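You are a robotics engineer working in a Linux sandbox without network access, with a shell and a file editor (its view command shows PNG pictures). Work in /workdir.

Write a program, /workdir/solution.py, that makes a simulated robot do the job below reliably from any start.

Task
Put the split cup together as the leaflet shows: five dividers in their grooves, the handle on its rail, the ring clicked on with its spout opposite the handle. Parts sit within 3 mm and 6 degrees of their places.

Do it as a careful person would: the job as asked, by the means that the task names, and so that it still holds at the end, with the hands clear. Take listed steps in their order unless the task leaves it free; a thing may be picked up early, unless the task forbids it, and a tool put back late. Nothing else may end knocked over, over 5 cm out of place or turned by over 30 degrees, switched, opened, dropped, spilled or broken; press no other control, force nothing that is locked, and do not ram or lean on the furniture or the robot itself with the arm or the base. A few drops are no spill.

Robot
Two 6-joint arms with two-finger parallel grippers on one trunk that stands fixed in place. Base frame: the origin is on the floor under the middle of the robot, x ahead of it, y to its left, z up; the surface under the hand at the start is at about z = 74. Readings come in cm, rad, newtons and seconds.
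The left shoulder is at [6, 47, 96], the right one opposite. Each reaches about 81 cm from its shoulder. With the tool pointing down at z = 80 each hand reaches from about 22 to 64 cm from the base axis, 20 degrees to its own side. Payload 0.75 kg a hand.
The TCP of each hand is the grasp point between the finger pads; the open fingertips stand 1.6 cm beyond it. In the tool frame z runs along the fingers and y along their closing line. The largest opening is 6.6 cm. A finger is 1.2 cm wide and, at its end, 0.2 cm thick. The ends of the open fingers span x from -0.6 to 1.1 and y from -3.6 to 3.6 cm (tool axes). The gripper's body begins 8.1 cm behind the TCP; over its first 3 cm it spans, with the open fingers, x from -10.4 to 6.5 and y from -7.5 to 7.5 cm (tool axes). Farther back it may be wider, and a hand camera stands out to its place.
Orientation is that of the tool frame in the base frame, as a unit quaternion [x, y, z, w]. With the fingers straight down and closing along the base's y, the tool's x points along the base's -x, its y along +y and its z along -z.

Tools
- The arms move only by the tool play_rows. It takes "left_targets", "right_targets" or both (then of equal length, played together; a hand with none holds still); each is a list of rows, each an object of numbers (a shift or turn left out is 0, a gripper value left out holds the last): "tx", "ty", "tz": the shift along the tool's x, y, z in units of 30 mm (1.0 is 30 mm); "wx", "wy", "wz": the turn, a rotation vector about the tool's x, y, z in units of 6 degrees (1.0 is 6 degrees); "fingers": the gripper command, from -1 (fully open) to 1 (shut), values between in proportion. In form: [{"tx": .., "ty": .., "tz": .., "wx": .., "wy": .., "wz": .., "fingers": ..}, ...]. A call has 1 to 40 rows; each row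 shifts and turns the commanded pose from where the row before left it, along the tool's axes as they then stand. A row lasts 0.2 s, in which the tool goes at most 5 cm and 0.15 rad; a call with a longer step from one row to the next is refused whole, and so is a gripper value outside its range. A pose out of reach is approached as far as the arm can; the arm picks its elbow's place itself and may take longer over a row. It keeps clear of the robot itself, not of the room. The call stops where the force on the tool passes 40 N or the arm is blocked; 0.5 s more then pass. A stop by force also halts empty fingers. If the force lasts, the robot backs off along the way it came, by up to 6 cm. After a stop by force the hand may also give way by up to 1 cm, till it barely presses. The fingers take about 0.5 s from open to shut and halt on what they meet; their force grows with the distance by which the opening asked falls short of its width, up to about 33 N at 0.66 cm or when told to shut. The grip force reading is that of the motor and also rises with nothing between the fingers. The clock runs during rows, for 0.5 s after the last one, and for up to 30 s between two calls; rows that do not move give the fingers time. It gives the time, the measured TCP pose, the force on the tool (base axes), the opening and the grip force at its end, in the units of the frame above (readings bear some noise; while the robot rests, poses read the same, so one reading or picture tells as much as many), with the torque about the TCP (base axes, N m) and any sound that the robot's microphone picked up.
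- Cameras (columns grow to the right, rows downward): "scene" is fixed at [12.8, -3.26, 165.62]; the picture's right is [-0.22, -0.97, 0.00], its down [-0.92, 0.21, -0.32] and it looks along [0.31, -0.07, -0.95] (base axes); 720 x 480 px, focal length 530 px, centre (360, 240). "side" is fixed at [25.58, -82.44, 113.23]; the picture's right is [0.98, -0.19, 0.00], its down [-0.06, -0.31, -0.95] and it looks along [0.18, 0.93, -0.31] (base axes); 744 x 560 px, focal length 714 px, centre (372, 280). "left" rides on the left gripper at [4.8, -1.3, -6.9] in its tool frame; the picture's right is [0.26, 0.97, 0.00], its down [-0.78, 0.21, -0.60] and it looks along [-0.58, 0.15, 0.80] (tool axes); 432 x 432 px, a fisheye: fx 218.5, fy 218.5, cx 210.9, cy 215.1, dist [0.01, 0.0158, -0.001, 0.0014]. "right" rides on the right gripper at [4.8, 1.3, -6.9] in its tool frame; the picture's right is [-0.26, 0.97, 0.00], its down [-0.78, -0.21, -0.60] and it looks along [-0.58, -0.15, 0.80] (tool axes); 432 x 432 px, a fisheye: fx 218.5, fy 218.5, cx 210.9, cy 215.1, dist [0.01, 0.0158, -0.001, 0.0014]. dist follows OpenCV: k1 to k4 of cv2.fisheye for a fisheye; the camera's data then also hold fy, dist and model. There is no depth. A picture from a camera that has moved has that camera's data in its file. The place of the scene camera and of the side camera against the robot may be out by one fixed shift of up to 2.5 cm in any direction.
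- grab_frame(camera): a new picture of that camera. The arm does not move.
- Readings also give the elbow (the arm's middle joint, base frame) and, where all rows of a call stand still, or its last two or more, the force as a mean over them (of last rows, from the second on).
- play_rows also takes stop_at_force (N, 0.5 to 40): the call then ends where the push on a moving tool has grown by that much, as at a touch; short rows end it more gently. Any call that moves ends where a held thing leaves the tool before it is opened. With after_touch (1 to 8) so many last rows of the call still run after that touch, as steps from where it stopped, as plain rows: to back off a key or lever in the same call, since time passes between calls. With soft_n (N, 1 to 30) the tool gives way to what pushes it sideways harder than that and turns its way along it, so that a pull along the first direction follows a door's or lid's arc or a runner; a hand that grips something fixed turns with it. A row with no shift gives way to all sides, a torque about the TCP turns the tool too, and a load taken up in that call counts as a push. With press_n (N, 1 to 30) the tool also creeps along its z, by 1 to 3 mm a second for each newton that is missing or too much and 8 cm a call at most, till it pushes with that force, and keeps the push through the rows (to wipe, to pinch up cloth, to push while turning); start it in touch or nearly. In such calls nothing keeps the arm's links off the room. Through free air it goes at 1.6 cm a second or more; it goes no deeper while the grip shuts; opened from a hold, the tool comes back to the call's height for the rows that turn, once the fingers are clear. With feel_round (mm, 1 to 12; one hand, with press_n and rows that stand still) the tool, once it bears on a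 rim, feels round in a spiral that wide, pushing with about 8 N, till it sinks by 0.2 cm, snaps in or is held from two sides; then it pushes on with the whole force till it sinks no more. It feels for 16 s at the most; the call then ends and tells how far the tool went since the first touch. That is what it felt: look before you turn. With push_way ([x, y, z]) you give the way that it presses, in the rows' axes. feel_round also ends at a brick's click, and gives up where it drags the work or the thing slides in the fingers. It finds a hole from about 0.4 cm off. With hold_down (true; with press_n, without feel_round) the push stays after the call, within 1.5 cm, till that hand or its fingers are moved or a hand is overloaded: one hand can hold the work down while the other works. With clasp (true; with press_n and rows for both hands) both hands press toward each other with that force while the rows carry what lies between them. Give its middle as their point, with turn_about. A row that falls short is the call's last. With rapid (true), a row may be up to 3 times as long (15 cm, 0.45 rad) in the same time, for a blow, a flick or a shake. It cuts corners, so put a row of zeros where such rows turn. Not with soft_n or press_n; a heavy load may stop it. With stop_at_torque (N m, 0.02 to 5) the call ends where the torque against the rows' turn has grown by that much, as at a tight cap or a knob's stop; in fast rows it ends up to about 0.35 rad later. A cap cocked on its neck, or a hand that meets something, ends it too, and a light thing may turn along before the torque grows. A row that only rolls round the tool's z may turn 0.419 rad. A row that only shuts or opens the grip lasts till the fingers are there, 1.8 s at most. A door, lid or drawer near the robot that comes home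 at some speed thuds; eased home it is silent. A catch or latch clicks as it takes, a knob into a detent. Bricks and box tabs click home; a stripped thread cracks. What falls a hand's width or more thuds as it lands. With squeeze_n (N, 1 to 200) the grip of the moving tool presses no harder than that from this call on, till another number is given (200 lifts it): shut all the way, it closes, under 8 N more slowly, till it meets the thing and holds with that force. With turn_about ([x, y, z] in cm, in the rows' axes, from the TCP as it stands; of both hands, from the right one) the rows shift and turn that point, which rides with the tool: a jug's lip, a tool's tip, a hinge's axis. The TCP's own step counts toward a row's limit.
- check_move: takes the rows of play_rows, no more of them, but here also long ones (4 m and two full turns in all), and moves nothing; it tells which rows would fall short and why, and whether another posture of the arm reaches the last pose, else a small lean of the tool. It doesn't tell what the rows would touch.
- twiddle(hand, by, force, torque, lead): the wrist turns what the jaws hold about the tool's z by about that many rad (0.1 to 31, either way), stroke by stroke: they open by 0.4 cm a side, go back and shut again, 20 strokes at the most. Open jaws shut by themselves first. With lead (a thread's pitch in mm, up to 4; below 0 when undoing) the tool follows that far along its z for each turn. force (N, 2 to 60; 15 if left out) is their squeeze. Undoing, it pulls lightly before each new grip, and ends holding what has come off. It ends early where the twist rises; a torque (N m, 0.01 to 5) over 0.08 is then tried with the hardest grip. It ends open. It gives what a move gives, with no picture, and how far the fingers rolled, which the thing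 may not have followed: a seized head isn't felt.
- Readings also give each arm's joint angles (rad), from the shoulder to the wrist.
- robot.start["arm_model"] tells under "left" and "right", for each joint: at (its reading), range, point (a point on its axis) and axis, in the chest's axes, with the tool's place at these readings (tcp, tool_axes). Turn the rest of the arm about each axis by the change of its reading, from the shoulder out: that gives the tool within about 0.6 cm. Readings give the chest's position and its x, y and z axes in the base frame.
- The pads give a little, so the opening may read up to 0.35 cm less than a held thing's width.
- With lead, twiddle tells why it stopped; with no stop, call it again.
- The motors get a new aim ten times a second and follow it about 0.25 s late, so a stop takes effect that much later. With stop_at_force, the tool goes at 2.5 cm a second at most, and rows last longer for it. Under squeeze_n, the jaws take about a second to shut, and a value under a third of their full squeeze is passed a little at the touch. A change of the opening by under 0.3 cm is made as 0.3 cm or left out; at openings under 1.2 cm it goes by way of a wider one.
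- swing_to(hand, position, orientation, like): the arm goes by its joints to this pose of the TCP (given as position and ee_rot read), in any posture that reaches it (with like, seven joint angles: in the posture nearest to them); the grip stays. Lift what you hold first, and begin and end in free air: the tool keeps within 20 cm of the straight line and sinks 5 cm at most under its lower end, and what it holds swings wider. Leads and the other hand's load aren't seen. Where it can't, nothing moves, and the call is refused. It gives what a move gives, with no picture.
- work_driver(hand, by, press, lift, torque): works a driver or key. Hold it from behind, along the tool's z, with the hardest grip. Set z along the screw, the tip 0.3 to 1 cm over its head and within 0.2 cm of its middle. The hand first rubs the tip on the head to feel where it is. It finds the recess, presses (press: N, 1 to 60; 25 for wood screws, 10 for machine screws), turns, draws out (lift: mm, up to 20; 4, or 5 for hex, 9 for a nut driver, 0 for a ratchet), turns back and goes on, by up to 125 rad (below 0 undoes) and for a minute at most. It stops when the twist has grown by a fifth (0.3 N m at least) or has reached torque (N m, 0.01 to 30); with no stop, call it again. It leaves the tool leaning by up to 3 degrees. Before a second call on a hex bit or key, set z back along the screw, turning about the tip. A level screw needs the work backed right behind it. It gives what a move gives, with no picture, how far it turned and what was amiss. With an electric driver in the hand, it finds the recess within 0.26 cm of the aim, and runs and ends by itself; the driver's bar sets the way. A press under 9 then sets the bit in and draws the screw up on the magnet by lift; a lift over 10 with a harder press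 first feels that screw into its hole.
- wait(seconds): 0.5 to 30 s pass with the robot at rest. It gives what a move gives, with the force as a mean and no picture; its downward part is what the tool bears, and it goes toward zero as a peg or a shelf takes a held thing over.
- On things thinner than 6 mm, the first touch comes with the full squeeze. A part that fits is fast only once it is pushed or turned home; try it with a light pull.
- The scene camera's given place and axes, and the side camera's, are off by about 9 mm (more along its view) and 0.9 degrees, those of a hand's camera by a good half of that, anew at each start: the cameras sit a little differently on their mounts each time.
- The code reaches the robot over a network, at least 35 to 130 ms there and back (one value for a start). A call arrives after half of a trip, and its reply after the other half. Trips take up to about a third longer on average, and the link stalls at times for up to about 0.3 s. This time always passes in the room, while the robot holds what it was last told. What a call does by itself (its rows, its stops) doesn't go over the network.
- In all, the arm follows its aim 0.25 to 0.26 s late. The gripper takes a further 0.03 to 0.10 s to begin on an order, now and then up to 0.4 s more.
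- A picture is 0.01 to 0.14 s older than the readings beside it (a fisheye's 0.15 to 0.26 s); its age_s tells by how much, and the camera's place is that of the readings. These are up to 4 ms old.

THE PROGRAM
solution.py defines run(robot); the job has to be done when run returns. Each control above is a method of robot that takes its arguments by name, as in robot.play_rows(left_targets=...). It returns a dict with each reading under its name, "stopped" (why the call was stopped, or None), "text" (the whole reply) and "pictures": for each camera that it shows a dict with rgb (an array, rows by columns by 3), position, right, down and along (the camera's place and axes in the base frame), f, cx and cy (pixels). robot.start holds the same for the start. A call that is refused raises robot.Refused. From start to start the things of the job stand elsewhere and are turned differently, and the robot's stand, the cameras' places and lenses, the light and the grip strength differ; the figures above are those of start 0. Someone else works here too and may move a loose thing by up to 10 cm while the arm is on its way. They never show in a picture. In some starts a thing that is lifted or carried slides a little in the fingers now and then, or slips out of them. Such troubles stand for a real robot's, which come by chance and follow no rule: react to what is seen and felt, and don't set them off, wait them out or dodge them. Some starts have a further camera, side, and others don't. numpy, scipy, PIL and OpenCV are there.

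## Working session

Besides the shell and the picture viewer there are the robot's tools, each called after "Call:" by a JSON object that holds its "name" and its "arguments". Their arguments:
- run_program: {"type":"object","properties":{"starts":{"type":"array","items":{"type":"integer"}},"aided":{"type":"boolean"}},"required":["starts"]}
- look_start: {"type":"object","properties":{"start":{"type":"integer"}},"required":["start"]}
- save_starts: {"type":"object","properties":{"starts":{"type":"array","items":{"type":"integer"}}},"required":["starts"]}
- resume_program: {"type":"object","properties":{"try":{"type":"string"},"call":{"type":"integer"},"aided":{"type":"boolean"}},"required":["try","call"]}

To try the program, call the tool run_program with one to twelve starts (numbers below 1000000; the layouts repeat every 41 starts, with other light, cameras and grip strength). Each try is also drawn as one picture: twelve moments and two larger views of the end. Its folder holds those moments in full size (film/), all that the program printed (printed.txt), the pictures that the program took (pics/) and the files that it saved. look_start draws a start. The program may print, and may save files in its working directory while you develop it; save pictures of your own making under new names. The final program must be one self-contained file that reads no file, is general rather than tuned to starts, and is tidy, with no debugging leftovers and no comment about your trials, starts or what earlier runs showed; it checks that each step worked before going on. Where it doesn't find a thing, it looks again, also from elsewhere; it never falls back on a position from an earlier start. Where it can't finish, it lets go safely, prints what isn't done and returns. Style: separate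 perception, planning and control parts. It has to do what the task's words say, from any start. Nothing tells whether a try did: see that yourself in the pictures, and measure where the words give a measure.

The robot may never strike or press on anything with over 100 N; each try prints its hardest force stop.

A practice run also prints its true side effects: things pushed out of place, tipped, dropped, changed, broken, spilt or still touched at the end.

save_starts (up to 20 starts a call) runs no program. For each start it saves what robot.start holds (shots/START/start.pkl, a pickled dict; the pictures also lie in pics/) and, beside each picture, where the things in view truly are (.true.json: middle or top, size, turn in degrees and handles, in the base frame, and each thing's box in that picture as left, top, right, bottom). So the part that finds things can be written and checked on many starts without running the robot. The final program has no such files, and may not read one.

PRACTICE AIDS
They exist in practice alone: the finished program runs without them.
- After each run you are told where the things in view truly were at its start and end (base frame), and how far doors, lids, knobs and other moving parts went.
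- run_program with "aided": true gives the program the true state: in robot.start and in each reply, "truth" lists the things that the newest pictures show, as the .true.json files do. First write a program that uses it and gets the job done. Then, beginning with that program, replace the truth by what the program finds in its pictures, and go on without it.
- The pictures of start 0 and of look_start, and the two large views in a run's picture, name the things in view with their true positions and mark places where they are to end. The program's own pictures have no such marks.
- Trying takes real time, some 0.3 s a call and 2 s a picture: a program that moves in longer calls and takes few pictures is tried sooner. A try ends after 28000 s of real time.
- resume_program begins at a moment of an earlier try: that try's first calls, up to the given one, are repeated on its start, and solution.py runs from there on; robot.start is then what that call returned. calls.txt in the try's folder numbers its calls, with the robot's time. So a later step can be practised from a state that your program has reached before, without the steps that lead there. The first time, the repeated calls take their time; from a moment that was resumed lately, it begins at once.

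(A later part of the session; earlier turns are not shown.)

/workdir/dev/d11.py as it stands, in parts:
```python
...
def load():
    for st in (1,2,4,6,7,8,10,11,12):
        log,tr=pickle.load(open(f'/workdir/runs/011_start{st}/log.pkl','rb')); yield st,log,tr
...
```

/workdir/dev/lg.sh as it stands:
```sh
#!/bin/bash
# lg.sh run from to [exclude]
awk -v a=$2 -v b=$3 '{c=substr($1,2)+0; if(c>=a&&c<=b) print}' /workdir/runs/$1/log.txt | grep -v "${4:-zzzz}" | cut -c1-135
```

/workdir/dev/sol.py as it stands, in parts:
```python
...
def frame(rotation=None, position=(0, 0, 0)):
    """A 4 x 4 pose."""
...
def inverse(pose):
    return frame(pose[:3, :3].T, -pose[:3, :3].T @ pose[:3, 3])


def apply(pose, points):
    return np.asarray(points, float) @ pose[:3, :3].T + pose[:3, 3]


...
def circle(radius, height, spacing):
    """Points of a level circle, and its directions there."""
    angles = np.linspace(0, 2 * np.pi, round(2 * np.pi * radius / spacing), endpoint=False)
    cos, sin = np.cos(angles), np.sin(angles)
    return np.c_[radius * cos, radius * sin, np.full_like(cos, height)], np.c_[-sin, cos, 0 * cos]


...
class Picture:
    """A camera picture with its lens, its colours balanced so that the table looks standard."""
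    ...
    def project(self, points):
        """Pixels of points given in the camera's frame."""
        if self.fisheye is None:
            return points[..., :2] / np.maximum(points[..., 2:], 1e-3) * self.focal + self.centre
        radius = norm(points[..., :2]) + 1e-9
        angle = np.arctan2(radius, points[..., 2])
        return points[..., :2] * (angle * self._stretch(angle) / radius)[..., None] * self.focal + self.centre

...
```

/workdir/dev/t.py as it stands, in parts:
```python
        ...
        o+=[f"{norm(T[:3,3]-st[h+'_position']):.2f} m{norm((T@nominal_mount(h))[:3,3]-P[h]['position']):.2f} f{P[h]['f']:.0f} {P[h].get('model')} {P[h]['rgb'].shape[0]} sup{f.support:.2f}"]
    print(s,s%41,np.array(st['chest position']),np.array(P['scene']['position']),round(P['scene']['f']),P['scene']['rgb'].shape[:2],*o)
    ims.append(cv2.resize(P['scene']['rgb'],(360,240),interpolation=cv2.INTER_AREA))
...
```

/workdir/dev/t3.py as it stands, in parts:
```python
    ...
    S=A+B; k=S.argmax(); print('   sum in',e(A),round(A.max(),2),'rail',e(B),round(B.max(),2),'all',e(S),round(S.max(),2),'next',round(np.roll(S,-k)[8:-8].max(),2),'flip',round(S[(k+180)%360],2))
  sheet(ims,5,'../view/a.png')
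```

View /workdir/view/a.png

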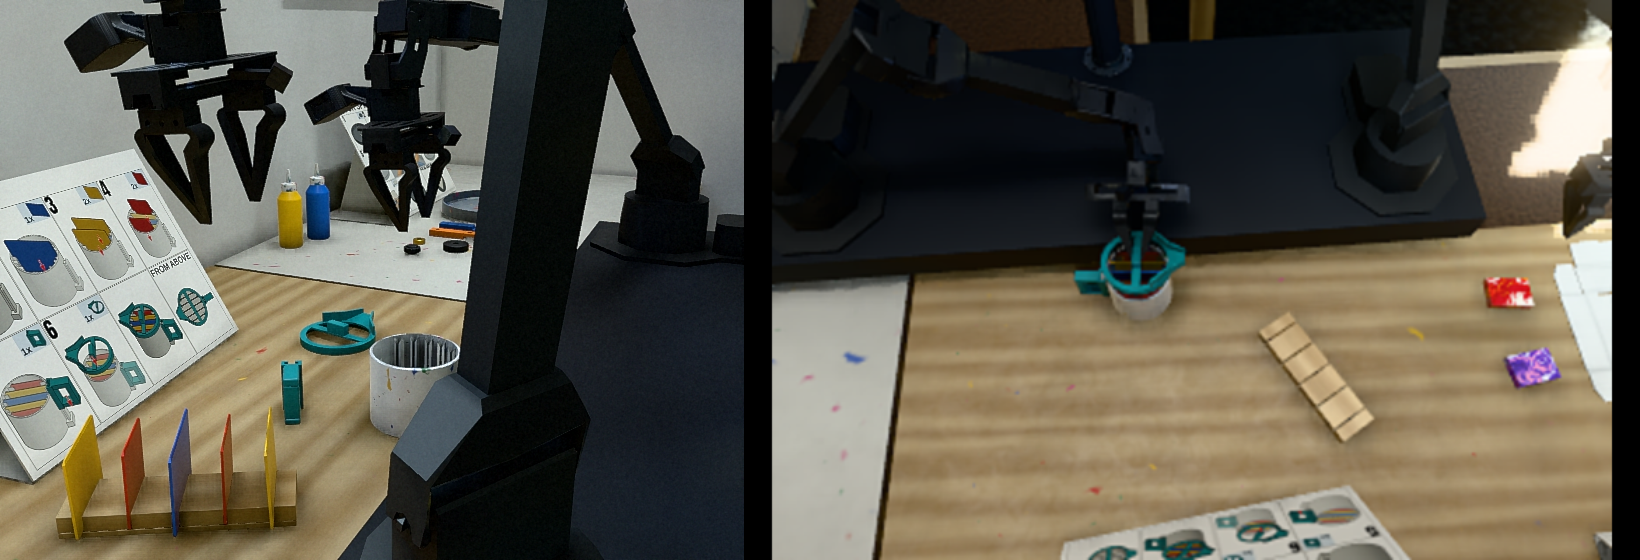

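```bash
cd /workdir/dev; ./lg.sh 027_start314159 0 75 "TRUTH.*divider" | head -60; cat /workdir/src/30* | head -70; grep -n "def table_outline" -A32 /workdir/src/20*
```

```text
c3 mount left [sup 0.98 n 169]
c7 mount right [sup 0.97 n 167]
c9 spot cup [sup 0.91 n 227] (28.39 5.11 74.10 yaw 36.0 lean 0.1)
c9 rack 0.68 0.62 (41.50 31.00 74.00 yaw -60.0 lean 0.0)
c9 spot ring [sup 0.97 n 250] (47.36 -12.32 74.20 yaw 80.3 lean 0.1)
c9 spot handle [sup 0.98 n 54] (41.80 10.16 74.02 yaw 119.8 lean 0.1)
c12 locate ring [sup 0.98 n 356] #1
c16 locate handle [sup 0.96 n 101] #2
c19 rack 0.79 0.77 (39.25 29.75 74.00 yaw -60.0 lean 0.0)
c19 locate blue divider [sup 1.00 n 67] #3
c22    TRUTH split cup (29.0, -5.3, 78.2, -89.0, 0, 74.0, 82.5)
c22 locate cup [sup 0.64 n 123] #4
c22 examine left 150.57 0.11 0.08
c27 locate cup [sup 0.84 n 206] #5
c27 examine right -16.22 0.53 0.19
c30 locate cup [sup 0.94 n 198] #6
c30 examine right 77.65 2.56 2.19
c33 locate cup [sup 0.90 n 221] #7
c33 examine right -0.71 5.31 2.92
c33 cup plan (20.00 6.00 74.00 yaw -90.0 lean 0.0) right 0.03 4.17 11.48
c37 locate cup [sup 0.90 n 154] #8
c37 approach cup right 6 0.13
c41 locate cup [sup 0.77 n 126] #9
c41 approach cup right 2.60 0.12
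c43 shut cup 0.23 0.01 <-0.13 0.19 0.01 | -0.1 -0.2 0.3>
c46    TRUTH split cup (29.1, -5.8, 81.7, -95.0, 0, 77.4, 85.9)
c46 grip cup [sup 0.70 n 80] (0.39 -4.98 8.38 yaw -0.0 lean 179.7) #10
c49    TRUTH split cup (22.4, 4.1, 81.6, -97.0, 2, 77.1, 86.0)
c49 grip cup [sup 0.79 n 89] (0.38 -4.98 8.37 yaw -0.0 lean 179.7) #11
c50 held back 2.88
c51 held back 2.88
c52 set down 2.88 76.81
c56    TRUTH split cup (22.5, 4.7, 78.2, -97.0, 0, 74.0, 82.5)
c56 locate cup [sup 0.83 n 173] #12
c60 locate cup [sup 0.84 n 210] #13
c60 examine right 0.00 4.82 1.83
c65 locate blue divider [sup 0.80 n 68] #14
c65 approach blue divider left 6.52 0.54
c69 rack 0.84 0.83 (39.50 29.50 74.00 yaw -60.0 lean 0.0)
c69 locate blue divider [sup 0.74 n 72] #15
c69 approach blue divider left 2.60 0.11
c71 shut blue divider 0.12 -0.05 <0.03 0.03 -0.01 | -0.2 -0.0 -0.2>
# ======================================================================================
# Arm model and estimation
# ======================================================================================

SIDE = {"left": -1, "right": 1}
UPPER_ARM, FOREARM, HAND_LENGTH = np.array([6.0, 0, 30.0]), 30.0, 19.97
JOINT_LOW = np.array([-3.054, -1.815, 0.035, -3.054, -1.833, -3.054])
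JOINT_HIGH = np.array([3.054, 1.222, 3.107, 3.054, 2.199, 3.054])
POINTING_DOWN = frame(np.diag([-1.0, 1, -1]))


def shoulder(hand):
    return np.array([6.0, -47.0 * SIDE[hand], 96.0])


def links(hand, joints):
    """The frames after each joint, and last the tool's."""
    side = SIDE[hand]
    axes = (side * Z, Y, Y, side * Z, Y, side * Z)
    arms = (shoulder(hand), (0, 0, 0), UPPER_ARM, FOREARM * Z, (0, 0, 0), (0, 0, 0))
    frames = [np.eye(4)]
    for rotation, arm in zip(Rotation.from_rotvec(np.array(axes) * joints[:, None]).as_matrix(), arms):
        frames.append(frames[-1] @ frame(rotation, arm))
    return frames[1:] + [frames[-1] @ shift(z=HAND_LENGTH)]


def tool_pose(hand, joints):
    return links(hand, joints)[-1]


def joints_for(hand, poses):
    """Joint angles, elbow up, for one or many poses of the tool; a pose too far off gives a straight elbow."""
    side, upper = SIDE[hand], norm(UPPER_ARM)
    wrist = poses[..., :3, 3] - HAND_LENGTH * poses[..., :3, 2] - shoulder(hand)
    kink = np.arctan2(UPPER_ARM[0], UPPER_ARM[2])
    bend = np.arccos(np.clip((norm(wrist) ** 2 - upper ** 2 - FOREARM ** 2) / (2 * upper * FOREARM), -1, 1))
    azimuth = np.arctan2(wrist[..., 1], wrist[..., 0])
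    lift = np.arctan2(norm(wrist[..., :2]), wrist[..., 2]) \
        - np.arctan2(FOREARM * np.sin(bend), upper + FOREARM * np.cos(bend))
    forearm = Rotation.from_euler("ZY", np.stack([azimuth, lift + bend], -1))
    rest = forearm.inv().as_matrix() @ poses[..., :3, :3]
    return np.stack([side * azimuth, lift - kink, bend + kink, side * np.arctan2(rest[..., 1, 2], rest[..., 0, 2]),
                     np.arccos(np.clip(rest[..., 2, 2], -1, 1)), side * np.arctan2(rest[..., 2, 1], -rest[..., 2, 0])], -1)


def nominal_mount(hand):
    """The hand camera's place in the tool's frame."""
    side = SIDE[hand]
    axes = np.array([[-0.2565 * side, 0.9665, 0], [-0.776, -0.206 * side, -0.596], [-0.5768, -0.153 * side, 0.8024]])
    return frame(Rotation.from_matrix(axes.T).as_matrix(), (4.79, 1.27 * side, -6.94))


def reading_error(hand, joints, errors):
    """True minus read joint angles: fixed offsets, and sag under the hand's weight."""
    frames = links(hand, joints)
    weight_at = apply(frames[5], 8 * Z)
    axes = (frames[1][:3, 1], frames[2][:3, 1], SIDE[hand] * frames[3][:3, 2], frames[4][:3, 1])
    torques = [np.cross(Z, weight_at - joint[:3, 3]) @ axis / 30 for joint, axis in zip(frames[1:], axes)]
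    return errors[:6] + np.r_[0, errors[6:] * torques, 0]


class Estimator:
    """A Kalman filter over the reading errors of both arms and the poses of the things."""

    ERROR_SPREAD = np.array([0.025, 0.03, 0.03, 0.06, 0.06, 0.06, 0.015, 0.02, 0.02, 0.02])
    FIT_FLOOR = np.array([0.03, 0.03, 0.03, 0.006, 0.006, 0.004])

    def __init__(self, things):
        self.errors = {hand: np.zeros(10) for hand in SIDE}
        self.mounts = {hand: nominal_mount(hand) for hand in SIDE}
359:def table_outline(picture):
360-    """The convex patch of the table that the picture shows."""
361-    wood = cv2.morphologyEx((picture.likeness("wood") > 0.5).astype(np.uint8), cv2.MORPH_OPEN, np.ones((7, 7)))
362-    patches = cv2.findContours(wood, cv2.RETR_EXTERNAL, cv2.CHAIN_APPROX_SIMPLE)[0]
363-    spots = picture.on_level(max(patches, key=cv2.contourArea)[:, 0].astype(float), TABLE)
364-    return Convex(np.vstack([spots - 100 * Z, spots + 100 * Z]))
365-
366-
367-@dataclass
368-class Fit:
369-    """A shape's pose in the camera's frame, and how well the picture bears it out."""
370-    pose: np.ndarray
371-    information: np.ndarray     # inverse covariance of a twist about the pivot, from the picture alone
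372-    support: float              # share of the expected lines that were found
373-    count: int                  # number of points found
374-
375-    def merit(self):
376-        return self.support * self.count / (self.count + 10)
377-
378-    def is_sound(self):
379-        return self.support > 0.55 and self.count >= 25
380-
381-
382-def fit(picture, shape, guess, slack, reach=8.0, cues=None, prior=None):
383-    """Moves a shape from a guess till its lines lie on the picture's.
384-
385-    slack: the standard deviations of the prior pose (the guess, unless given), as a twist about the pivot.
386-    """
387-    pivot, pose = shift(*shape.pivot), guess
388-    prior = guess if prior is None else prior
389-    stiffness = np.diag(np.asarray(slack, float) ** -2.0)
390-    result = Fit(guess, np.zeros((6, 6)), 0.0, 0)
391-    for stage_reach in [r for r in (reach, reach / 2) if r > 3] + [3.0, 2.0]:
```

```bash
cd /workdir/dev; cat ../src/00*; sed -n 1,110p ../src/20*
```

```text
"""Puts the split cup together: five dividers, then the handle, then the spout ring.

Every part is located by fitting its known shape to the outlines in the hand cameras' pictures.
The same fits calibrate the arms as the job goes on.  Lengths are in cm, angles in rad.
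"""
import contextlib
import functools
import itertools
from dataclasses import dataclass, replace

import cv2
import numpy as np
from scipy.optimize import least_squares
from scipy.spatial import ConvexHull
from scipy.spatial.transform import Rotation

# ======================================================================================
# Geometry
# ======================================================================================

DEG = np.pi / 180
X, Y, Z = np.eye(3)


def frame(rotation=None, position=(0, 0, 0)):
    """A 4 x 4 pose."""
    pose = np.eye(4)
    if rotation is not None:
        pose[:3, :3] = rotation
    pose[:3, 3] = position
    return pose


def shift(x=0.0, y=0.0, z=0.0):
    return frame(None, (x, y, z))


def turn(axis, angle):
    return frame(Rotation.from_rotvec(axis * angle).as_matrix())


def upright(x, y, z, yaw):
    return shift(x, y, z) @ turn(Z, yaw)


def inverse(pose):
    return frame(pose[:3, :3].T, -pose[:3, :3].T @ pose[:3, 3])


def apply(pose, points):
    return np.asarray(points, float) @ pose[:3, :3].T + pose[:3, 3]


def from_twist(twist):
    """A pose from a shift and a rotation vector."""
    return frame(Rotation.from_rotvec(twist[3:]).as_matrix(), twist[:3])


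def to_twist(pose):
    return np.r_[pose[:3, 3], Rotation.from_matrix(pose[:3, :3]).as_rotvec()]


def between(start, end, share):
    """A pose on the straight way from one pose to another."""
    rotation = Rotation.from_rotvec(share * to_twist(inverse(start) @ end)[3:]).as_matrix()
    return frame(start[:3, :3] @ rotation, start[:3, 3] + share * (end[:3, 3] - start[:3, 3]))


def about(point, motion):
    """The same motion, but turning about this point."""
    return shift(*point) @ motion @ inverse(shift(*point))


def yaw_of(pose):
    return np.arctan2(pose[1, 0], pose[0, 0])


def lean_of(pose):
    return np.arccos(np.clip(pose[2, 2], -1, 1))


def wrap(angle):
    return (angle + np.pi) % (2 * np.pi) - np.pi


def norm(vectors):
    return np.linalg.norm(vectors, axis=-1)


def unit(vectors):
    return vectors / np.maximum(norm(vectors), 1e-9)[..., None]


def soft_step(value, middle, width):
    """Rises from 0 to 1 round the middle; a negative width makes it fall."""
    return 0.5 + 0.5 * np.tanh((value - middle) / width)


class Convex:
    """A convex solid, given by its corners."""

    def __init__(self, corners):
        self.corners = np.asarray(corners, float)
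        faces = ConvexHull(self.corners).equations
        self.planes = faces[np.unique(faces.round(4) + 0.0, axis=0, return_index=True)[1]]

    def depth(self, origin, rays):
        """How far each ray runs before it enters the solid; infinite if it misses."""
        slope = rays @ self.planes[:, :3].T
        slope[np.abs(slope) < 1e-9] = 1e-9
        run = -(self.planes[:, :3] @ origin + self.planes[:, 3]) / slope
        enter = np.where(slope < 0, run, 0).max(-1).clip(0)
        leave = np.where(slope > 0, run, np.inf).min(-1)
        return np.where(enter < leave, enter, np.inf)

    def distance(self, points):
        """At least how far outside the solid each point lies."""
        return (points @ self.planes[:, :3].T + self.planes[:, 3]).max(-1)

    def holds(self, points):
        return self.distance(points) < 0

    def edges(self, spacing):
        """Points along the edges, and the edges' directions there."""
        on_face = np.abs(self.corners @ self.planes[:, :3].T + self.planes[:, 3]) < 1e-3
        points, tangents = [], []
        for i, j in itertools.combinations(range(len(self.corners)), 2):
            if (on_face[i] & on_face[j]).sum() >= 2:
                span = self.corners[j] - self.corners[i]
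                count = max(1, round(norm(span) / spacing))
                points.append(self.corners[i] + np.outer((np.arange(count) + 0.5) / count, span))
                tangents.append(np.tile(unit(span), (count, 1)))
        return np.vstack(points), np.vstack(tangents)


def box(xs, ys, zs):
    return Convex(list(itertools.product(xs, ys, zs)))


def circle(radius, height, spacing):
    """Points of a level circle, and its directions there."""
    angles = np.linspace(0, 2 * np.pi, round(2 * np.pi * radius / spacing), endpoint=False)
    cos, sin = np.cos(angles), np.sin(angles)
    return np.c_[radius * cos, radius * sin, np.full_like(cos, height)], np.c_[-sin, cos, 0 * cos]


class Tube:
    """An upright hollow cylinder round the z axis."""

    def __init__(self, inner, outer, bottom, top):
        self.inner, self.outer, self.bottom, self.top = inner, outer, bottom, top
        self.corners = np.vstack([circle(outer, z, 2.0)[0] for z in (bottom, top)])

    def depth(self, origin, rays):
        flat = np.maximum((rays[..., :2] ** 2).sum(-1), 1e-12)
        nearest = -(rays[..., :2] @ origin[:2]) / flat
        miss = origin[:2] @ origin[:2] - flat * nearest ** 2
        outer, inner = (np.sqrt(np.maximum(r * r - miss, 0) / flat) for r in (self.outer, self.inner))
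        rise = np.where(np.abs(rays[..., 2]) < 1e-9, 1e-9, rays[..., 2])
        ends = (self.bottom - origin[2]) / rise, (self.top - origin[2]) / rise
        enter = np.maximum(np.minimum(*ends), nearest - outer).clip(0)
        leave = np.minimum(np.maximum(*ends), nearest + outer)
        enter = np.where(np.abs(enter - nearest) < inner, nearest + inner, enter)
        return np.where(enter < leave, enter, np.inf)

    def holds(self, points):
        radius, height = norm(points[:, :2]), points[:, 2]
        return (self.inner < radius) & (radius < self.outer) & (self.bottom < height) & (height < self.top)

    def edges(self, spacing):
        rims = [circle(r, z, spacing) for r in (self.inner, self.outer) if r for z in (self.bottom, self.top)]
        return np.vstack([rim[0] for rim in rims]), np.vstack([rim[1] for rim in rims])


class Shape:
    """A rigid thing of one colour, made of solids.  Fits turn it about its pivot."""

    def __init__(self, colour, solids, pivot=(0, 0, 0), spacing=0.25):
        self.colour, self.solids, self.pivot = colour, solids, np.asarray(pivot, float)
        self.corners = np.vstack([solid.corners for solid in solids])
        self.low, self.high, self.hull = self.corners.min(0), self.corners.max(0), Convex(self.corners)
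        edges = [solid.edges(spacing) for solid in solids]
        self.points, self.tangents = (np.vstack(column) for column in zip(*edges))

    def filling(self, heights, spacing):
        """Points of a grid that lie inside the shape."""
        steps = spacing * np.arange(-20, 21)
        grid = np.array(list(itertools.product(steps, steps, heights)))
        return grid[np.any([solid.holds(grid) for solid in self.solids], axis=0)]

    def depth(self, pose, rays):
        """Depth along rays from the origin of the frame in which the shape has this pose."""
        origin, local = inverse(pose)[:3, 3], rays @ pose[:3, :3]
        near = norm(np.cross((self.low + self.high) / 2 - origin, local)) < norm(self.high - self.low) / 2
        depth = np.full(near.shape, np.inf)
        if near.any():
            depth[near] = np.min([solid.depth(origin, local[near]) for solid in self.solids], axis=0)
        return depth


# ======================================================================================
# Perception
# ======================================================================================

WOOD_TINT = np.array([0.22, -0.36])     # log(red / green), log(blue / green) of the table top
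BLACK_LEVEL = 12.0
DISC = cv2.getStructuringElement(cv2.MORPH_ELLIPSE, (13, 13))


def tint_of(rgb):
    logs = np.log(rgb + BLACK_LEVEL)
    return np.stack([logs[..., 0] - logs[..., 1], logs[..., 2] - logs[..., 1]], -1)


class Picture:
    """A camera picture with its lens, its colours balanced so that the table looks standard."""

    def __init__(self, data, pose, gains=(1, 1, 1)):
        self.pose = pose
        self.focal, self.centre = np.array([data["f"], data.get("fy", data["f"])]), np.array([data["cx"], data["cy"]])
        self.fisheye = np.asarray(data["dist"], float) if data.get("model") == "fisheye" else None
        self.rgb = cv2.GaussianBlur(data["rgb"] * np.float32(gains), (0, 0), 0.6)
        self.blockers = []              # (shape, pose in the camera's frame) of what hides things
        self._maps = {}

    def _stretch(self, angle):
        return np.polyval(np.r_[self.fisheye[::-1], 1], angle * angle)

    def project(self, points):
        """Pixels of points given in the camera's frame."""
        if self.fisheye is None:
            return points[..., :2] / np.maximum(points[..., 2:], 1e-3) * self.focal + self.centre
        radius = norm(points[..., :2]) + 1e-9
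        angle = np.arctan2(radius, points[..., 2])
        return points[..., :2] * (angle * self._stretch(angle) / radius)[..., None] * self.focal + self.centre

    def rays(self, pixels):
        flat = (pixels - self.centre) / self.focal
        if self.fisheye is None:
            return unit(np.concatenate([flat, np.ones_like(flat[..., :1])], -1))
        angle = radius = norm(flat) + 1e-9
        for _ in range(8):
            angle = radius / self._stretch(angle)
        return np.concatenate([flat * (np.sin(angle) / radius)[..., None], np.cos(angle)[..., None]], -1)

    def on_level(self, pixels, height):
        """Where the pixels' rays meet a level plane, in the base frame."""
        rays, origin = self.rays(pixels) @ self.pose[:3, :3].T, self.pose[:3, 3]
        return origin + rays * ((height - origin[2]) / np.minimum(rays[..., 2:], -0.05))

    def inside(self, pixels, margin=4):
        size = np.array(self.rgb.shape[1::-1])
        within = ((pixels > margin) & (pixels < size - 1 - margin)).all(-1)
        if self.fisheye is not None:
            within &= norm((pixels - self.centre) / self.focal) < 1.07
        return within

    def nearest_blocker(self, rays):
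        depths = [shape.depth(pose, rays) for shape, pose in self.blockers]
        return np.min(depths + [np.full(rays.shape[:-1], np.inf)], axis=0)

    def pixel_grid(self, step):
        height, width = self.rgb.shape[:2]
        return np.stack(np.meshgrid(np.arange(0, width, step), np.arange(0, height, step)), -1).astype(float)

    def table_gains(self):
        """Channel gains that give the table top its standard colour."""
        pixels = self.pixel_grid(3)
        spots, rgb = self.on_level(pixels, TABLE), self.rgb[::3, ::3]
        chosen = self.inside(pixels) & (np.abs(spots[..., 0] - 42) < 16) & (np.abs(spots[..., 1]) < 45)
        chosen &= (rgb[..., 0] > 0.4 * np.percentile(rgb[..., 0], 85)) & (tint_of(rgb)[..., 1] < -0.15)
        if chosen.sum() < 200:
            return np.ones(3)
        green = 150.0
        standard = (green + BLACK_LEVEL) * np.exp([WOOD_TINT[0], 0, WOOD_TINT[1]]) - BLACK_LEVEL
        return standard / np.median(rgb[chosen], axis=0)

    def likeness(self, colour):
        """For each pixel, from 0 to 1, how much it looks like this colour."""
        if not self._maps:
            red, blue = np.moveaxis(tint_of(self.rgb), -1, 0)
            light, pale = self.rgb.max(-1), self.rgb.min(-1)
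            lit = soft_step(light, 32, 8)
            self._maps = {
                "teal": soft_step(red, -0.12, -0.15) * soft_step(blue, 0.33, -0.1) * lit,
                "blue": soft_step(blue, 0.0, 0.25) * lit,
                "red": soft_step(red, 0.6, 0.15) * lit,
                "yellow": soft_step(blue, -0.7, -0.4) * soft_step(red, 0.6, -0.1) * lit,
                "faded teal": ((0.17 - red) / 0.4).clip(0, 1) * soft_step(blue, 0.33, -0.1) * lit,
                "faded blue": ((blue + 0.1) / 0.35).clip(0, 1) * lit,
                "faded red": ((red - 0.15) / 0.6).clip(0, 1) * lit,
                "faded yellow": ((-blue - 0.15) / 0.7).clip(0, 1) * soft_step(red, 0.6, -0.1) * lit,
                "white": soft_step(blue, -0.24, 0.06) * soft_step(blue, 0.25, -0.06)
                * soft_step(np.abs(red), 0.25, -0.06) * soft_step(light, 70, 15),
                "wood": soft_step(np.abs(blue - WOOD_TINT[1] + 0.1), 0.27, -0.04)
                * soft_step(np.abs(red - WOOD_TINT[0]), 0.16, -0.04) * soft_step(light, 75, 10),
                "black": soft_step(light, 70, -20),
                "pale": pale,
                "vivid": light - pale,
                "rim": soft_step(np.log(pale + 20) - np.log(cv2.morphologyEx(pale, cv2.MORPH_OPEN, DISC) + 20), 0.2, 0.1)
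                * soft_step(blue, -0.3, 0.08),
            }
            self._maps["not teal"] = 1 - self._maps["teal"]
            self._maps["not wood"] = (1 - self._maps["wood"]) * soft_step(light, 70, 15)
        return self._maps[colour]


def sample(image, pixels):
    """The image at fractional pixels, which come as a 2-D array of points."""
    pixels = pixels.astype(np.float32)
```

```bash
cd /workdir/dev; ls ../shots | head -80 | tr '\n' ' '; cat > stand.py <<'E'
import pickle,sys,cv2,numpy as np
from sol import *
ims=[]
for s in sys.argv[1:]:
    st=pickle.load(open(f'../shots/{s}/start.pkl','rb'))
    print(s,st['chest position'])
    for cam in ('scene','side'):
        if cam not in st['pictures']: continue
        d=st['pictures'][cam]
        pose=frame(Rotation.from_matrix(np.array([d["right"], d["down"], d["along"]]).T).as_matrix(),d['position'])
        p=Picture(d,pose); im=(255*(np.clip(d['rgb'],0,255)/255.)**.5).astype(np.uint8).copy()
        for x,z,c in ((17.2,83.3,(0,255,0)),(17.2,78.3,(255,0,255))):
            pts=np.array([(x,y,z) for y in np.arange(-60,61,2.)]); q=apply(inverse(pose),pts); px=p.project(q[q[:,2]>5])
            for u in px: cv2.circle(im,(int(u[0]),int(u[1])),1,c,-1)
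        cv2.putText(im,s,(5,20),0,.7,(255,0,0),2)
        ims.append(cv2.resize(im,(620,int(620*im.shape[0]/im.shape[1])))[:413])
ims=[np.pad(i,((0,413-i.shape[0]),(0,0),(0,0))) for i in ims][:12]
while len(ims)%3: ims.append(0*ims[0])
cv2.imwrite('../view/a.png',np.vstack([np.hstack(ims[i:i+3]) for i in range(0,len(ims),3)])[...,::-1])
E
python3 stand.py 314159 0 257 2048 5555 9001 77777 555555
```

```text
0 1 10 100 100003 1003 11 12 12345 13 14 15 16 17 18 19 2 20 200017 2048 21 22 23 23456 24 25 257 26 27 28 29 3 30 31 314159 32 33 34 35 36 37 38 39 4 40404 420000 5 5555 555555 6 654321 7 700001 77777 8 812345 9 9001 900900 999998 314159 [0.01, -0.01, 96.02]
0 [-0.0, -0.01, 95.99]
257 [-0.01, -0.0, 95.99]
2048 [0.01, -0.01, 96.0]
5555 [-0.0, -0.01, 96.01]
9001 [-0.01, -0.0, 95.98]
77777 [-0.01, -0.0, 96.01]
555555 [-0.01, 0.01, 96.02]
```

View /workdir/view/a.png

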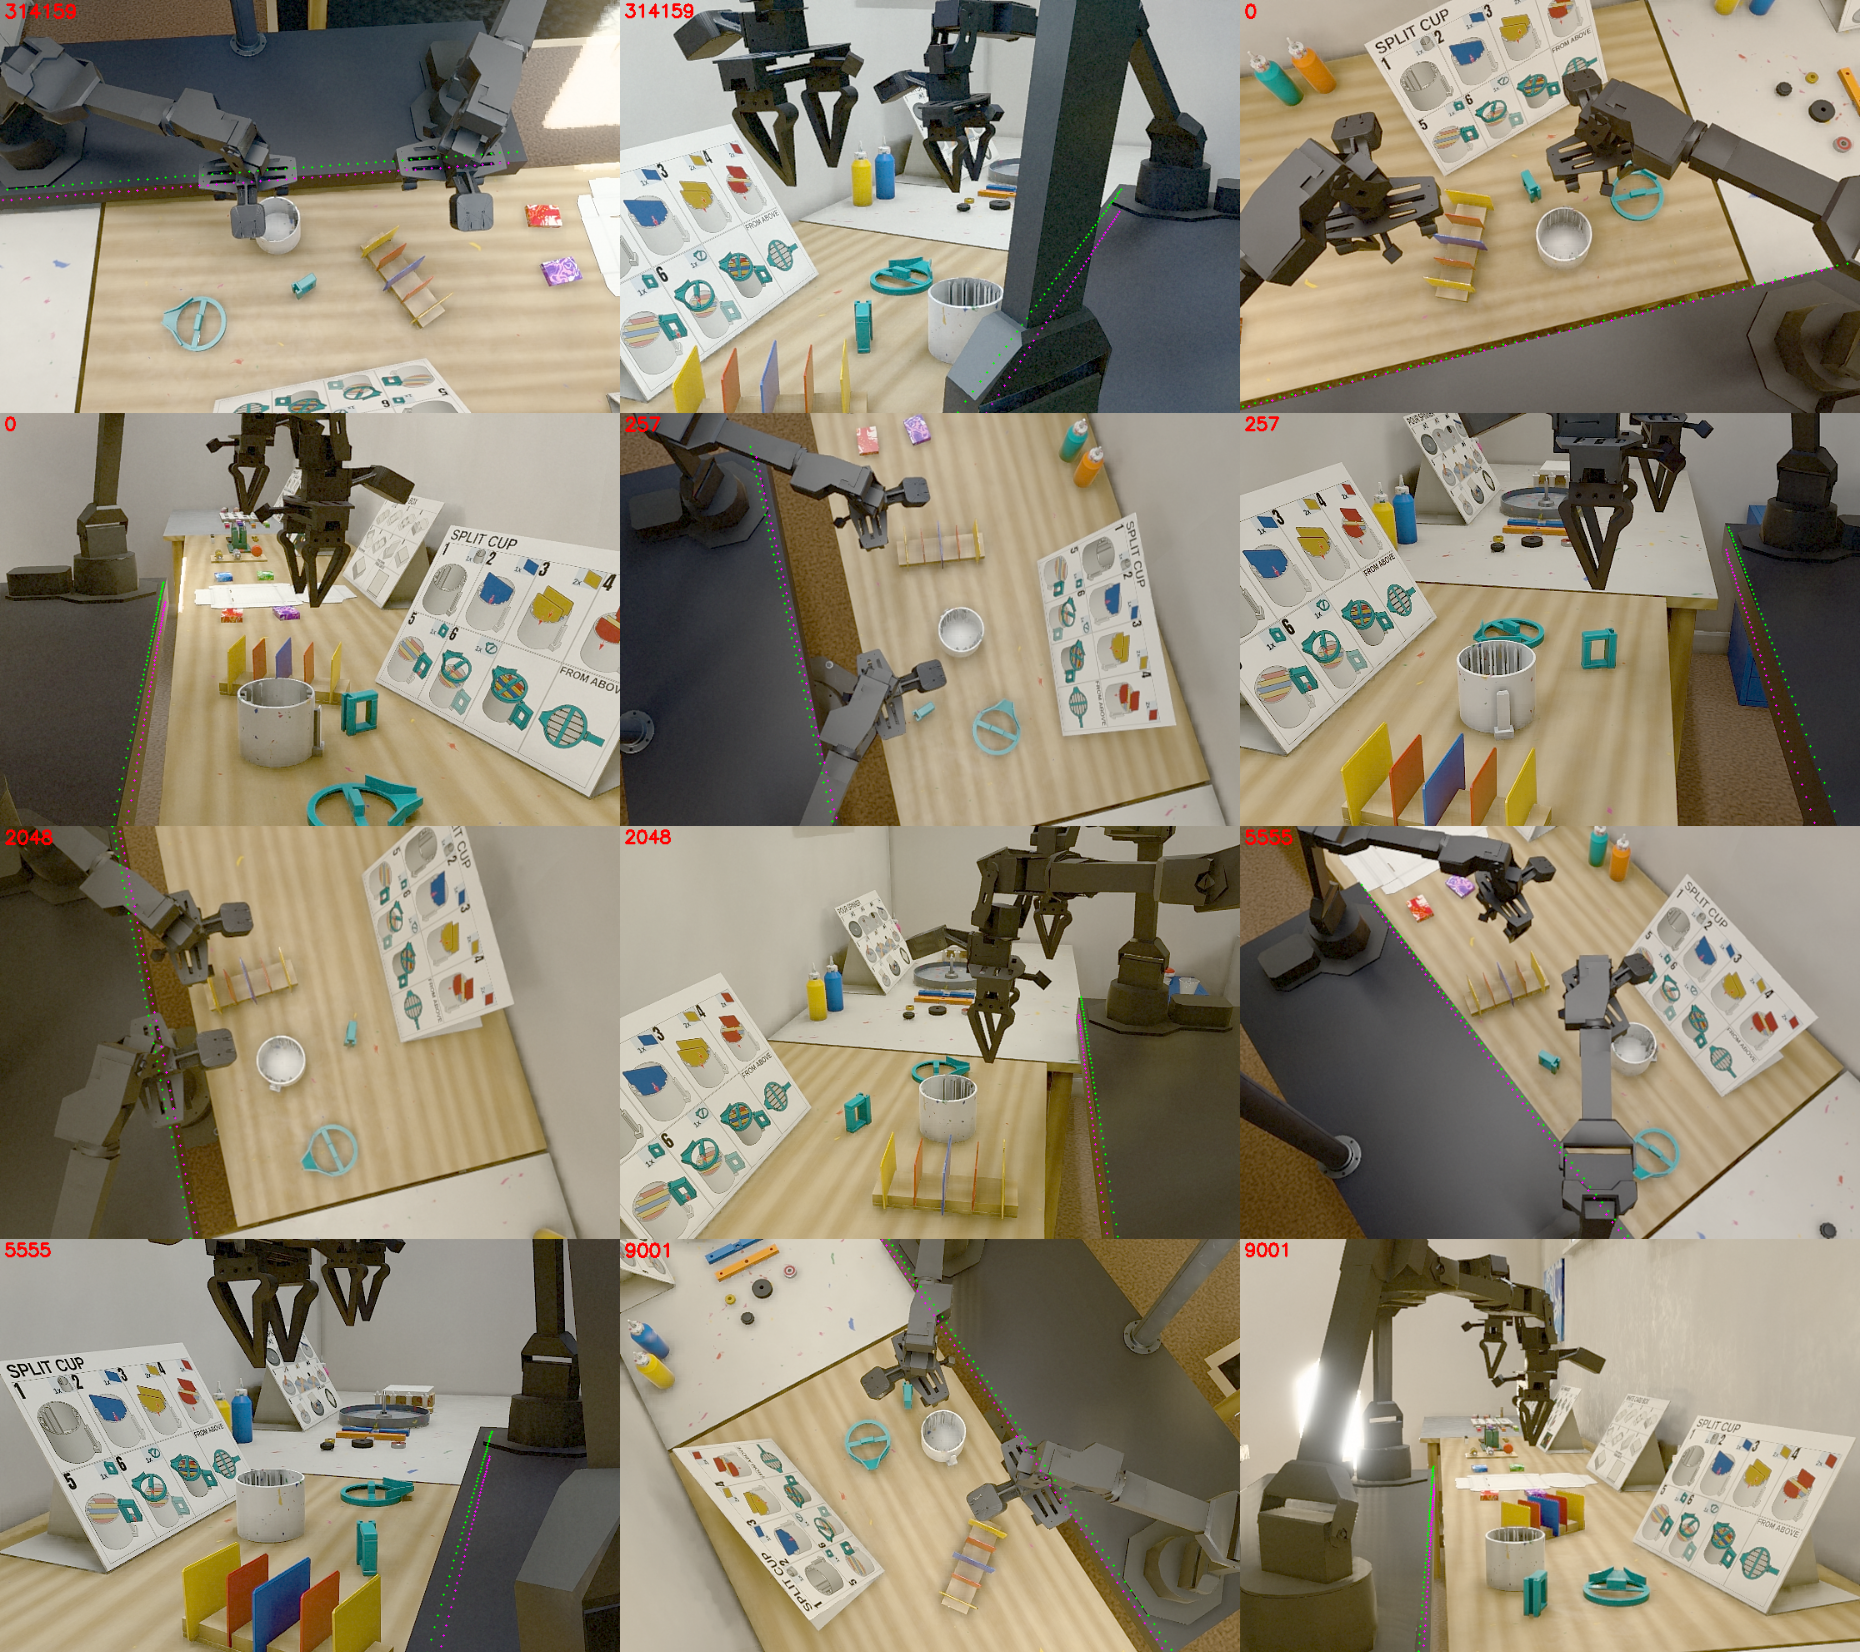

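```bash
cd /workdir/dev; cat ../src/50*; sed -n 44,56p ../runs/027_start314159/calls.txt | cut -c1-220; grep -h "held back\|set down" ../runs/02[1-7]*/log.txt | awk '{print $2,$3,$4,$5}' | sort | uniq -c | sort -k4,4n | tail -30
```

```text
# ======================================================================================
# Control
# ======================================================================================

FRICTION = np.array([0.005, 0.014, 0.007, 0.002, 0.003, 0.007])    # how far each joint trails its command
EMPTY_GAP = 0.02        # shut fingers that read less hold nothing


class DeadEnd(Exception):
    """The job can't be finished."""


class Trouble(Exception):
    """A step didn't work out, but may when it is tried again."""


class Misfit(Trouble):
    """A held part doesn't go onto its seat."""


class Lost(Trouble):
    """A thing isn't where it was thought to be."""

    def __init__(self, thing, how="isn't where it was"):
        super().__init__("the %s %s" % (thing.name, how))
        self.thing = thing


def pace(start, end, speed):
    """How many rows a move takes at this many cm a row."""
    twist = to_twist(inverse(start) @ end)
    return max(norm(twist[:3]) / speed, norm(twist[3:]) / min(0.14, 0.05 * speed))


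class Arm:
    """Moves one arm through true poses, making up for its reading errors and its friction."""

    def __init__(self, robot, hand, estimator):
        self.robot, self.hand, self.estimator = robot, hand, estimator
        self._read(robot.start)
        self.command = tool_pose(hand, self.joints)
        self.goal = self.joints         # the readings last aimed at
        self.ways = np.zeros(6)         # the direction in which each joint last turned
        self.opening = None             # the gap last asked for
        self.sounds = ""                # all that was heard while the arm moved
        self.load, self.grip = None, np.eye(4)      # the thing held, and its pose in the tool's frame

    def _read(self, reply):
        self.joints = np.delete(reply[self.hand + "_joint angles"], 2)
        self.gap = reply[self.hand + "_finger_gap"]

    @property
    def pose(self):
        return self.estimator.true_pose(self.hand, self.joints)

    @property
    def aim(self):
        return self.estimator.true_pose(self.hand, self.goal)

    def _play(self, rows, **options):
        for first in range(0, len(rows), 40):
            try:
                reply = self.robot.play_rows(**{self.hand + "_targets": rows[first:first + 40]}, **options)
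            except self.robot.Refused as refusal:
                reply = {**self.robot.wait(seconds=0.5), "stopped": str(refusal)}
            self._read(reply)
            self.sounds += str(reply.get("heard", ""))
            heard(reply, self)  #D
            if reply["stopped"]:
                self.command, self.goal, self.opening = tool_pose(self.hand, self.joints), self.joints, None
            self._check_load()
            if reply["stopped"]:
                raise Trouble("the %s arm was stopped: %s" % (self.hand, reply["stopped"]))

    def _check_load(self):
        if self.load and self.gap < EMPTY_GAP:
            raise Lost(self.unload(), "slipped out of the fingers")

    def unload(self):
        thing, self.load = self.load, None
        thing.grasp = None
        self.estimator.put(thing, self.pose @ self.grip, JUST_LEFT)
        return thing

    def _command(self, joint_commands):
        rows = []
        for joints in joint_commands:
            start, end = self.command, tool_pose(self.hand, joints)
            count = max(1, int(np.ceil(pace(start, end, 4.5))))
            for step in range(1, count + 1):
                pose = between(start, end, step / count)
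                twist = to_twist(inverse(self.command) @ pose) / np.repeat([3.0, 6 * DEG], 3)
                rows.append(dict(zip(("tx", "ty", "tz", "wx", "wy", "wz"), twist.tolist())))
                self.command = pose
        self._play(rows + [{"tz": 0.0}])

    def follow(self, path):
        """Goes through these joint readings, one to a row."""
        commands = []
        for joints in path:
            change = joints - self.goal
            self.ways = np.where(np.abs(change) > 0.0004, np.sign(change), self.ways)
            self.goal = joints
            commands.append(joints + self.ways * FRICTION)
        self._command(commands)

    def glide(self, poses, speed, eased=False):
        """Goes through these poses on straight lines, at this many cm a row."""
        poses = [self.aim] + list(poses)
        marks = np.cumsum([0] + [pace(a, b, speed) + 1e-6 for a, b in zip(poses, poses[1:])])
        shares = np.linspace(0, 1, int(marks[-1] * (1.3 if eased else 1)) + 3)[1:]
        if eased:
            shares = shares - 0.6 * np.sin(2 * np.pi * shares) / (2 * np.pi)
        places = np.interp(shares * marks[-1], marks, np.arange(len(poses))).clip(0, len(poses) - 1 - 1e-9)
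        self.follow([self.estimator.readings_for(self.hand, between(poses[int(at)], poses[int(at) + 1], at % 1))
                     for at in places])

    @property
    def lag(self):
        """How far the tool stays above its goal, as when something is in its way."""
        return (self.pose - self.aim)[2, 3]

    def lift(self, height, speed=1.0):
        self.glide([shift(z=height) @ self.aim], speed, eased=True)

    def press(self, force, seconds):
        """Pushes straight down."""
        way = (self.pose[:3, :3].T @ -Z).tolist()
        self._play([{"tz": 0.0}] * round(seconds / 0.2), press_n=force, push_way=way)
        self.command, self.goal = tool_pose(self.hand, self.joints + self.ways * FRICTION), self.joints

    def take_stock(self, trust=1.0):
        """After a move through free air: the command has drifted by as much as the arm has missed its goal."""
        self.command = tool_pose(self.hand, self.goal + self.ways * FRICTION + trust * (self.joints - self.goal))

    def settle(self, pose, onward=-Z, tolerance=0.08):
        """Comes to rest on a nearby pose, with the joints' play taken up for a move in the onward direction."""
        self.goal = self.estimator.readings_for(self.hand, pose)
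        ahead = self.estimator.readings_for(self.hand, shift(*onward) @ pose) - self.goal
        self.ways = np.where(ahead < -0.0004, -1.0, 1.0)
        end, back = self.goal + self.ways * FRICTION, self.ways * (2 * FRICTION + 0.009)
        for trust in (1.0, 0.8, 0.6, 0.6):
            self._command([end - share * back for share in (1, 1, 0.5, 0.2, 0.07, 0)])
            self.take_stock(trust)
            if norm((self.pose - pose)[:3, 3] * [1, 1, 0.5]) < tolerance:
                break

    def descend(self, poses, speed):
        """Goes down through these poses, and on by as much as friction has held it back; tells whether it got there."""
        self.glide(poses, speed)
        for _ in range(2):
            if self.lag > 0.4:
                note('held back', self.lag)  #D
                self.take_stock(min(1, 1 / self.lag))
                self.glide(poses[-1:], speed)
        return self.lag < 0.7

    def open_to(self, gap):
        if gap != self.opening:
            self.opening = gap
            self._play([{"fingers": 1 - 2 * gap / MAX_GAP}] * 2)

    def rest(self):
        self._read(self.robot.wait(seconds=0.5))
        self._check_load()


44 97.8 s play_rows
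45 98.9 s wait
46 99.0 s grab_frame
47 102.7 s play_rows
48 103.8 s wait
49 104.1 s grab_frame
50 105.8 s play_rows
51 106.6 s play_rows
52 107.5 s play_rows
53 108.7 s play_rows
54 110.9 s play_rows
55 112.0 s wait
56 112.1 s grab_frame
      1 set down 0.36 74.17
      1 set down 0.38 74.19
      1 set down 0.38 74.21
      1 set down 0.39 74.18
      1 set down 0.39 74.22
      1 set down 0.40 74.17
      2 held back 0.40 
      1 held back 0.41 [4.2,
      1 set down 0.41 74.23
      7 held back 0.41 
      1 held back 0.42 
      1 held back 0.42 [-0.5,
      1 set down 0.42 74.19
      1 set down 0.43 74.21
      2 held back 0.43 
      1 held back 0.44 [-0.7,
      1 held back 0.44 [0.5,
      1 held back 0.45 [-0.9,
      1 set down 0.45 74.29
      1 set down 0.45 74.31
      1 held back 0.46 
      1 held back 0.48 [-1.8,
      1 held back 0.49 
      1 held back 0.51 
      1 held back 0.52 
      1 held back 0.53 
      1 set down 2.88 76.81
      2 held back 2.88 
      1 set down 8.24 82.03
      2 held back 8.26 
```

```bash
cd /workdir/dev; ./lg.sh 027_start555555 0 700 "TRUTH\|locate\|grip \|approach" | cut -c1-120 | head -150
```

```text
c3 mount left [sup 0.98 n 172]
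c7 mount right [sup 0.98 n 170]
c9 spot cup [sup 1.00 n 208] (32.90 -1.24 74.68 yaw -120.0 lean 0.4)
c9 rack 0.80 0.75 (40.25 25.00 74.00 yaw -102.0 lean 0.0)
c9 spot ring [sup 0.87 n 213] (34.05 -24.22 74.28 yaw -12.9 lean 0.3)
c9 spot handle [sup 0.98 n 55] (48.48 0.42 74.01 yaw -109.2 lean 0.1)
c19 rack 0.68 0.66 (38.00 25.75 74.00 yaw -99.0 lean 0.0)
c23 examine right 0.29 4.80 3.48
c23 cup plan (32.00 -2.00 74.00 yaw -60.0 lean 0.0) right 0.16 10.42 11.47
c26 examine right -0.67 4.29 2.04
c31 rack 0.85 0.85 (38.75 26.00 74.00 yaw -99.0 lean 0.0)
c35 rack 0.83 0.83 (38.50 26.50 74.00 yaw -99.0 lean 0.0)
c37 shut blue divider 0.11 0.02 <0.21 -0.04 0.00 | -0.3 0.2 -0.2>
c51 hover [0.01, 0.18, 0.2]
c57 hover [0.1, 0.08, 0.22]
c60 led -0.05 <-0.09 0.02 -0.09 | -0.2 -0.1 0.4> [0.1, 0.05, 0.09]
c63 entered 0.18 <-0.12 0.02 0.15 | 0.2 -0.1 -0.1> [0.11, 0.03, 0.16]
c64 down 0.12
c68 seated blue divider [sup 1.00 n 28] <0.00 0.02 0.00 | -0.0 0.0 -0.3>
c72 rack 0.70 0.69 (38.50 27.00 74.00 yaw -102.0 lean 0.0)
c77 rack 0.65 0.65 (38.75 27.25 74.00 yaw -102.0 lean 0.0)
c79 shut yellow divider 0.11 -0.06 <-0.02 0.02 -0.02 | 0.0 0.1 -0.2>
c93 hover [0.16, 0.03, 0.08]
c96 led -0.18 <-0.19 -0.10 -0.22 | -0.5 -0.1 0.4> [0.22, 0.13, 0.19]
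c99 led -0.04 <-0.23 -0.04 -0.10 | 0.1 0.1 -0.0> [0.25, 0.04, 0.07]
c102 led -0.03 <-0.11 -0.08 -0.08 | -0.2 0.4 0.1> [0.13, 0.09, 0.09]
c105 entered 0.24 <-0.10 -0.02 0.18 | 0.2 0.0 -0.3> [0.1, 0.05, 0.19]
c106 down 0.29
c110 seated yellow divider [sup 1.00 n 24] <-0.00 -0.03 -0.00 | 0.0 0.0 -0.2>
c114 rack 0.85 0.84 (37.75 27.25 74.00 yaw -102.0 lean 0.0)
c119 rack 0.87 0.87 (37.75 27.50 74.00 yaw -99.0 lean 0.0)
c121 shut yellow divider 0.11 -0.00 <0.07 0.03 -0.02 | -0.0 0.1 -0.3>
c135 hover [0.0, 0.02, 0.05]
c138 led 0.09 <-0.19 0.20 0.07 | -0.3 0.2 0.1> [0.18, 0.21, 0.11]
c141 led -0.37 <-0.08 0.04 -0.41 | -0.0 0.1 0.0> [0.14, 0.04, 0.4]
c144 led -0.40 <-0.15 -0.13 -0.42 | -0.4 0.3 -0.0> [0.22, 0.14, 0.41]
c156 hover [0.02, 0.07, 0.05]
c159 led 0.09 <-0.18 0.17 0.03 | 0.1 0.3 0.1> [0.18, 0.18, 0.09]
c162 led 0.00 <-0.11 0.05 -0.04 | -0.1 0.3 0.1> [0.12, 0.06, 0.04]
c165 entered 0.12 <-0.09 -0.02 0.05 | 0.1 -0.1 -0.2> [0.09, 0.03, 0.06]
c166 down -0.02
c170 seated yellow divider [sup 1.00 n 24] <-0.00 -0.05 -0.01 | 0.0 0.0 -0.2>
c174 rack 0.83 0.83 (37.50 27.25 74.00 yaw -102.0 lean 0.0)
c181 shut red divider 0.11 0.03 <-0.02 -0.06 0.04 | -0.1 0.1 -0.4>
c195 hover [0.12, 0.02, 0.04]
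c198 led -0.20 <-0.28 -0.14 -0.29 | -0.4 0.1 1.3> [0.34, 0.22, 0.23]
c201 led -0.17 <-0.28 -0.12 -0.21 | -0.6 0.1 0.6> [0.32, 0.15, 0.16]
c204 led 0.01 <-0.32 -0.17 -0.08 | -0.4 -0.2 2.0> [0.34, 0.29, 0.02]
c217 hover [0.15, 0.13, 0.34]
c223 hover [0.14, 0.04, 0.03]
c226 led -0.07 <-0.31 -0.09 -0.17 | -0.5 0.1 1.3> [0.35, 0.17, 0.11]
c229 led 0.03 <-0.22 -0.13 -0.03 | -0.3 0.1 0.6> [0.22, 0.17, 0.02]
c232 led 0.02 <-0.27 -0.12 -0.01 | -0.3 -0.1 0.9> [0.27, 0.17, 0.05]
c245 hover [0.08, 0.14, 0.08]
c251 hover [0.15, 0.07, 0.32]
c254 led -0.08 <-0.27 -0.10 -0.14 | -0.3 0.2 1.6> [0.3, 0.19, 0.09]
c257 led 0.43 <-0.17 -0.08 0.39 | 0.2 -0.3 0.4> [0.09, 0.1, 0.44]
c260 led 0.19 <-0.16 -0.03 0.15 | 0.0 -0.3 0.3> [0.13, 0.04, 0.19]
c263 entered 0.05 <-0.23 0.01 -0.00 | 0.3 -0.0 0.2> [0.23, 0.02, 0.01]
c264 down 0.17
c268 seated red divider [sup 1.00 n 18] <-0.00 0.06 0.01 | -0.0 -0.0 -0.0>
c272 rack 0.71 0.69 (37.75 29.25 74.00 yaw -99.0 lean 0.0)
c276 rack 0.70 0.70 (37.75 29.50 74.00 yaw -99.0 lean 0.0)
c280 rack 0.68 0.68 (37.75 29.75 74.00 yaw -96.0 lean 0.0)
c282 shut red divider 0.11 0.11 <0.12 0.06 0.12 | 0.0 0.1 -0.5>
c295 hover [0.02, 0.02, 0.05]
c298 led 0.03 <-0.16 -0.01 -0.02 | -0.2 0.2 -0.2> [0.17, 0.02, 0.03]
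c301 entered 0.01 <-0.08 0.04 -0.06 | -0.0 0.3 -0.0> [0.08, 0.04, 0.07]
c302 down 0.12
c306 seated red divider [sup 1.00 n 13] <0.00 -0.05 -0.00 | 0.0 -0.0 0.1>
c306 cup plan (48.00 -24.00 74.00 yaw -30.0 lean 0.0) right 0.68 16.35 18.78
c320 shut handle 1.71 -0.40 <-0.10 0.45 -0.48 | -1.1 -0.2 0.3>
c327 held back 0.41
c328 set down 0.34 74.14
c342 shut handle 1.44 0.04 <0.08 -0.11 0.15 | -0.1 0.1 0.0>
c355 hover [0.07, 0.05, 0.22]
c358 led 0.33 <0.25 0.14 0.33 | 0.1 -0.2 0.0> [0.25, 0.13, 0.32]
c361 entered 0.85 <0.13 0.22 0.80 | 0.7 0.2 -0.4> [0.14, 0.24, 0.83]
c374 hover [0.1, 0.05, 0.15]
c377 led 0.40 <0.13 -0.01 0.38 | 0.2 -0.4 0.0> [0.13, 0.01, 0.37]
c380 led 1.19 <0.10 0.24 1.18 | 0.5 -0.4 -0.1> [0.1, 0.24, 1.18]
c393 hover [0.11, 0.09, 0.05]
c399 hover [0.01, 0.03, 0.11]
c402 led 0.29 <0.07 0.11 0.28 | 0.3 -0.3 0.0> [0.07, 0.11, 0.28]
c405 entered 0.11 <0.09 -0.01 0.13 | 0.4 0.6 -0.3> [0.1, 0.01, 0.16]
c406 down 0.41
c410 seated handle [sup 0.94 n 61] <0.05 0.14 -0.04 | -0.9 0.4 0.7>
c419 TROUBLE the ring has to be taken another way
c429 shut ring 1.06 0.04 <-0.05 -0.11 0.10 | 0.4 -0.5 -0.2>
c442 hover [0.13, 0.02, 0.14]
c447 hover [0.07, 0.01, 0.1]
c450 led -0.16 <0.08 0.22 -0.12 | 0.1 -0.3 -0.5> [0.13, 0.24, 0.19]
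c453 entered 0.52 <-0.14 0.13 0.54 | -0.3 0.3 -0.6> [0.2, 0.18, 0.58]
c454 REPLY None {'heard': 'snap'} 1.10
c458 seated ring [sup 0.90 n 260] <-0.61 -0.30 0.18 | -1.5 0.3 -0.2>
```

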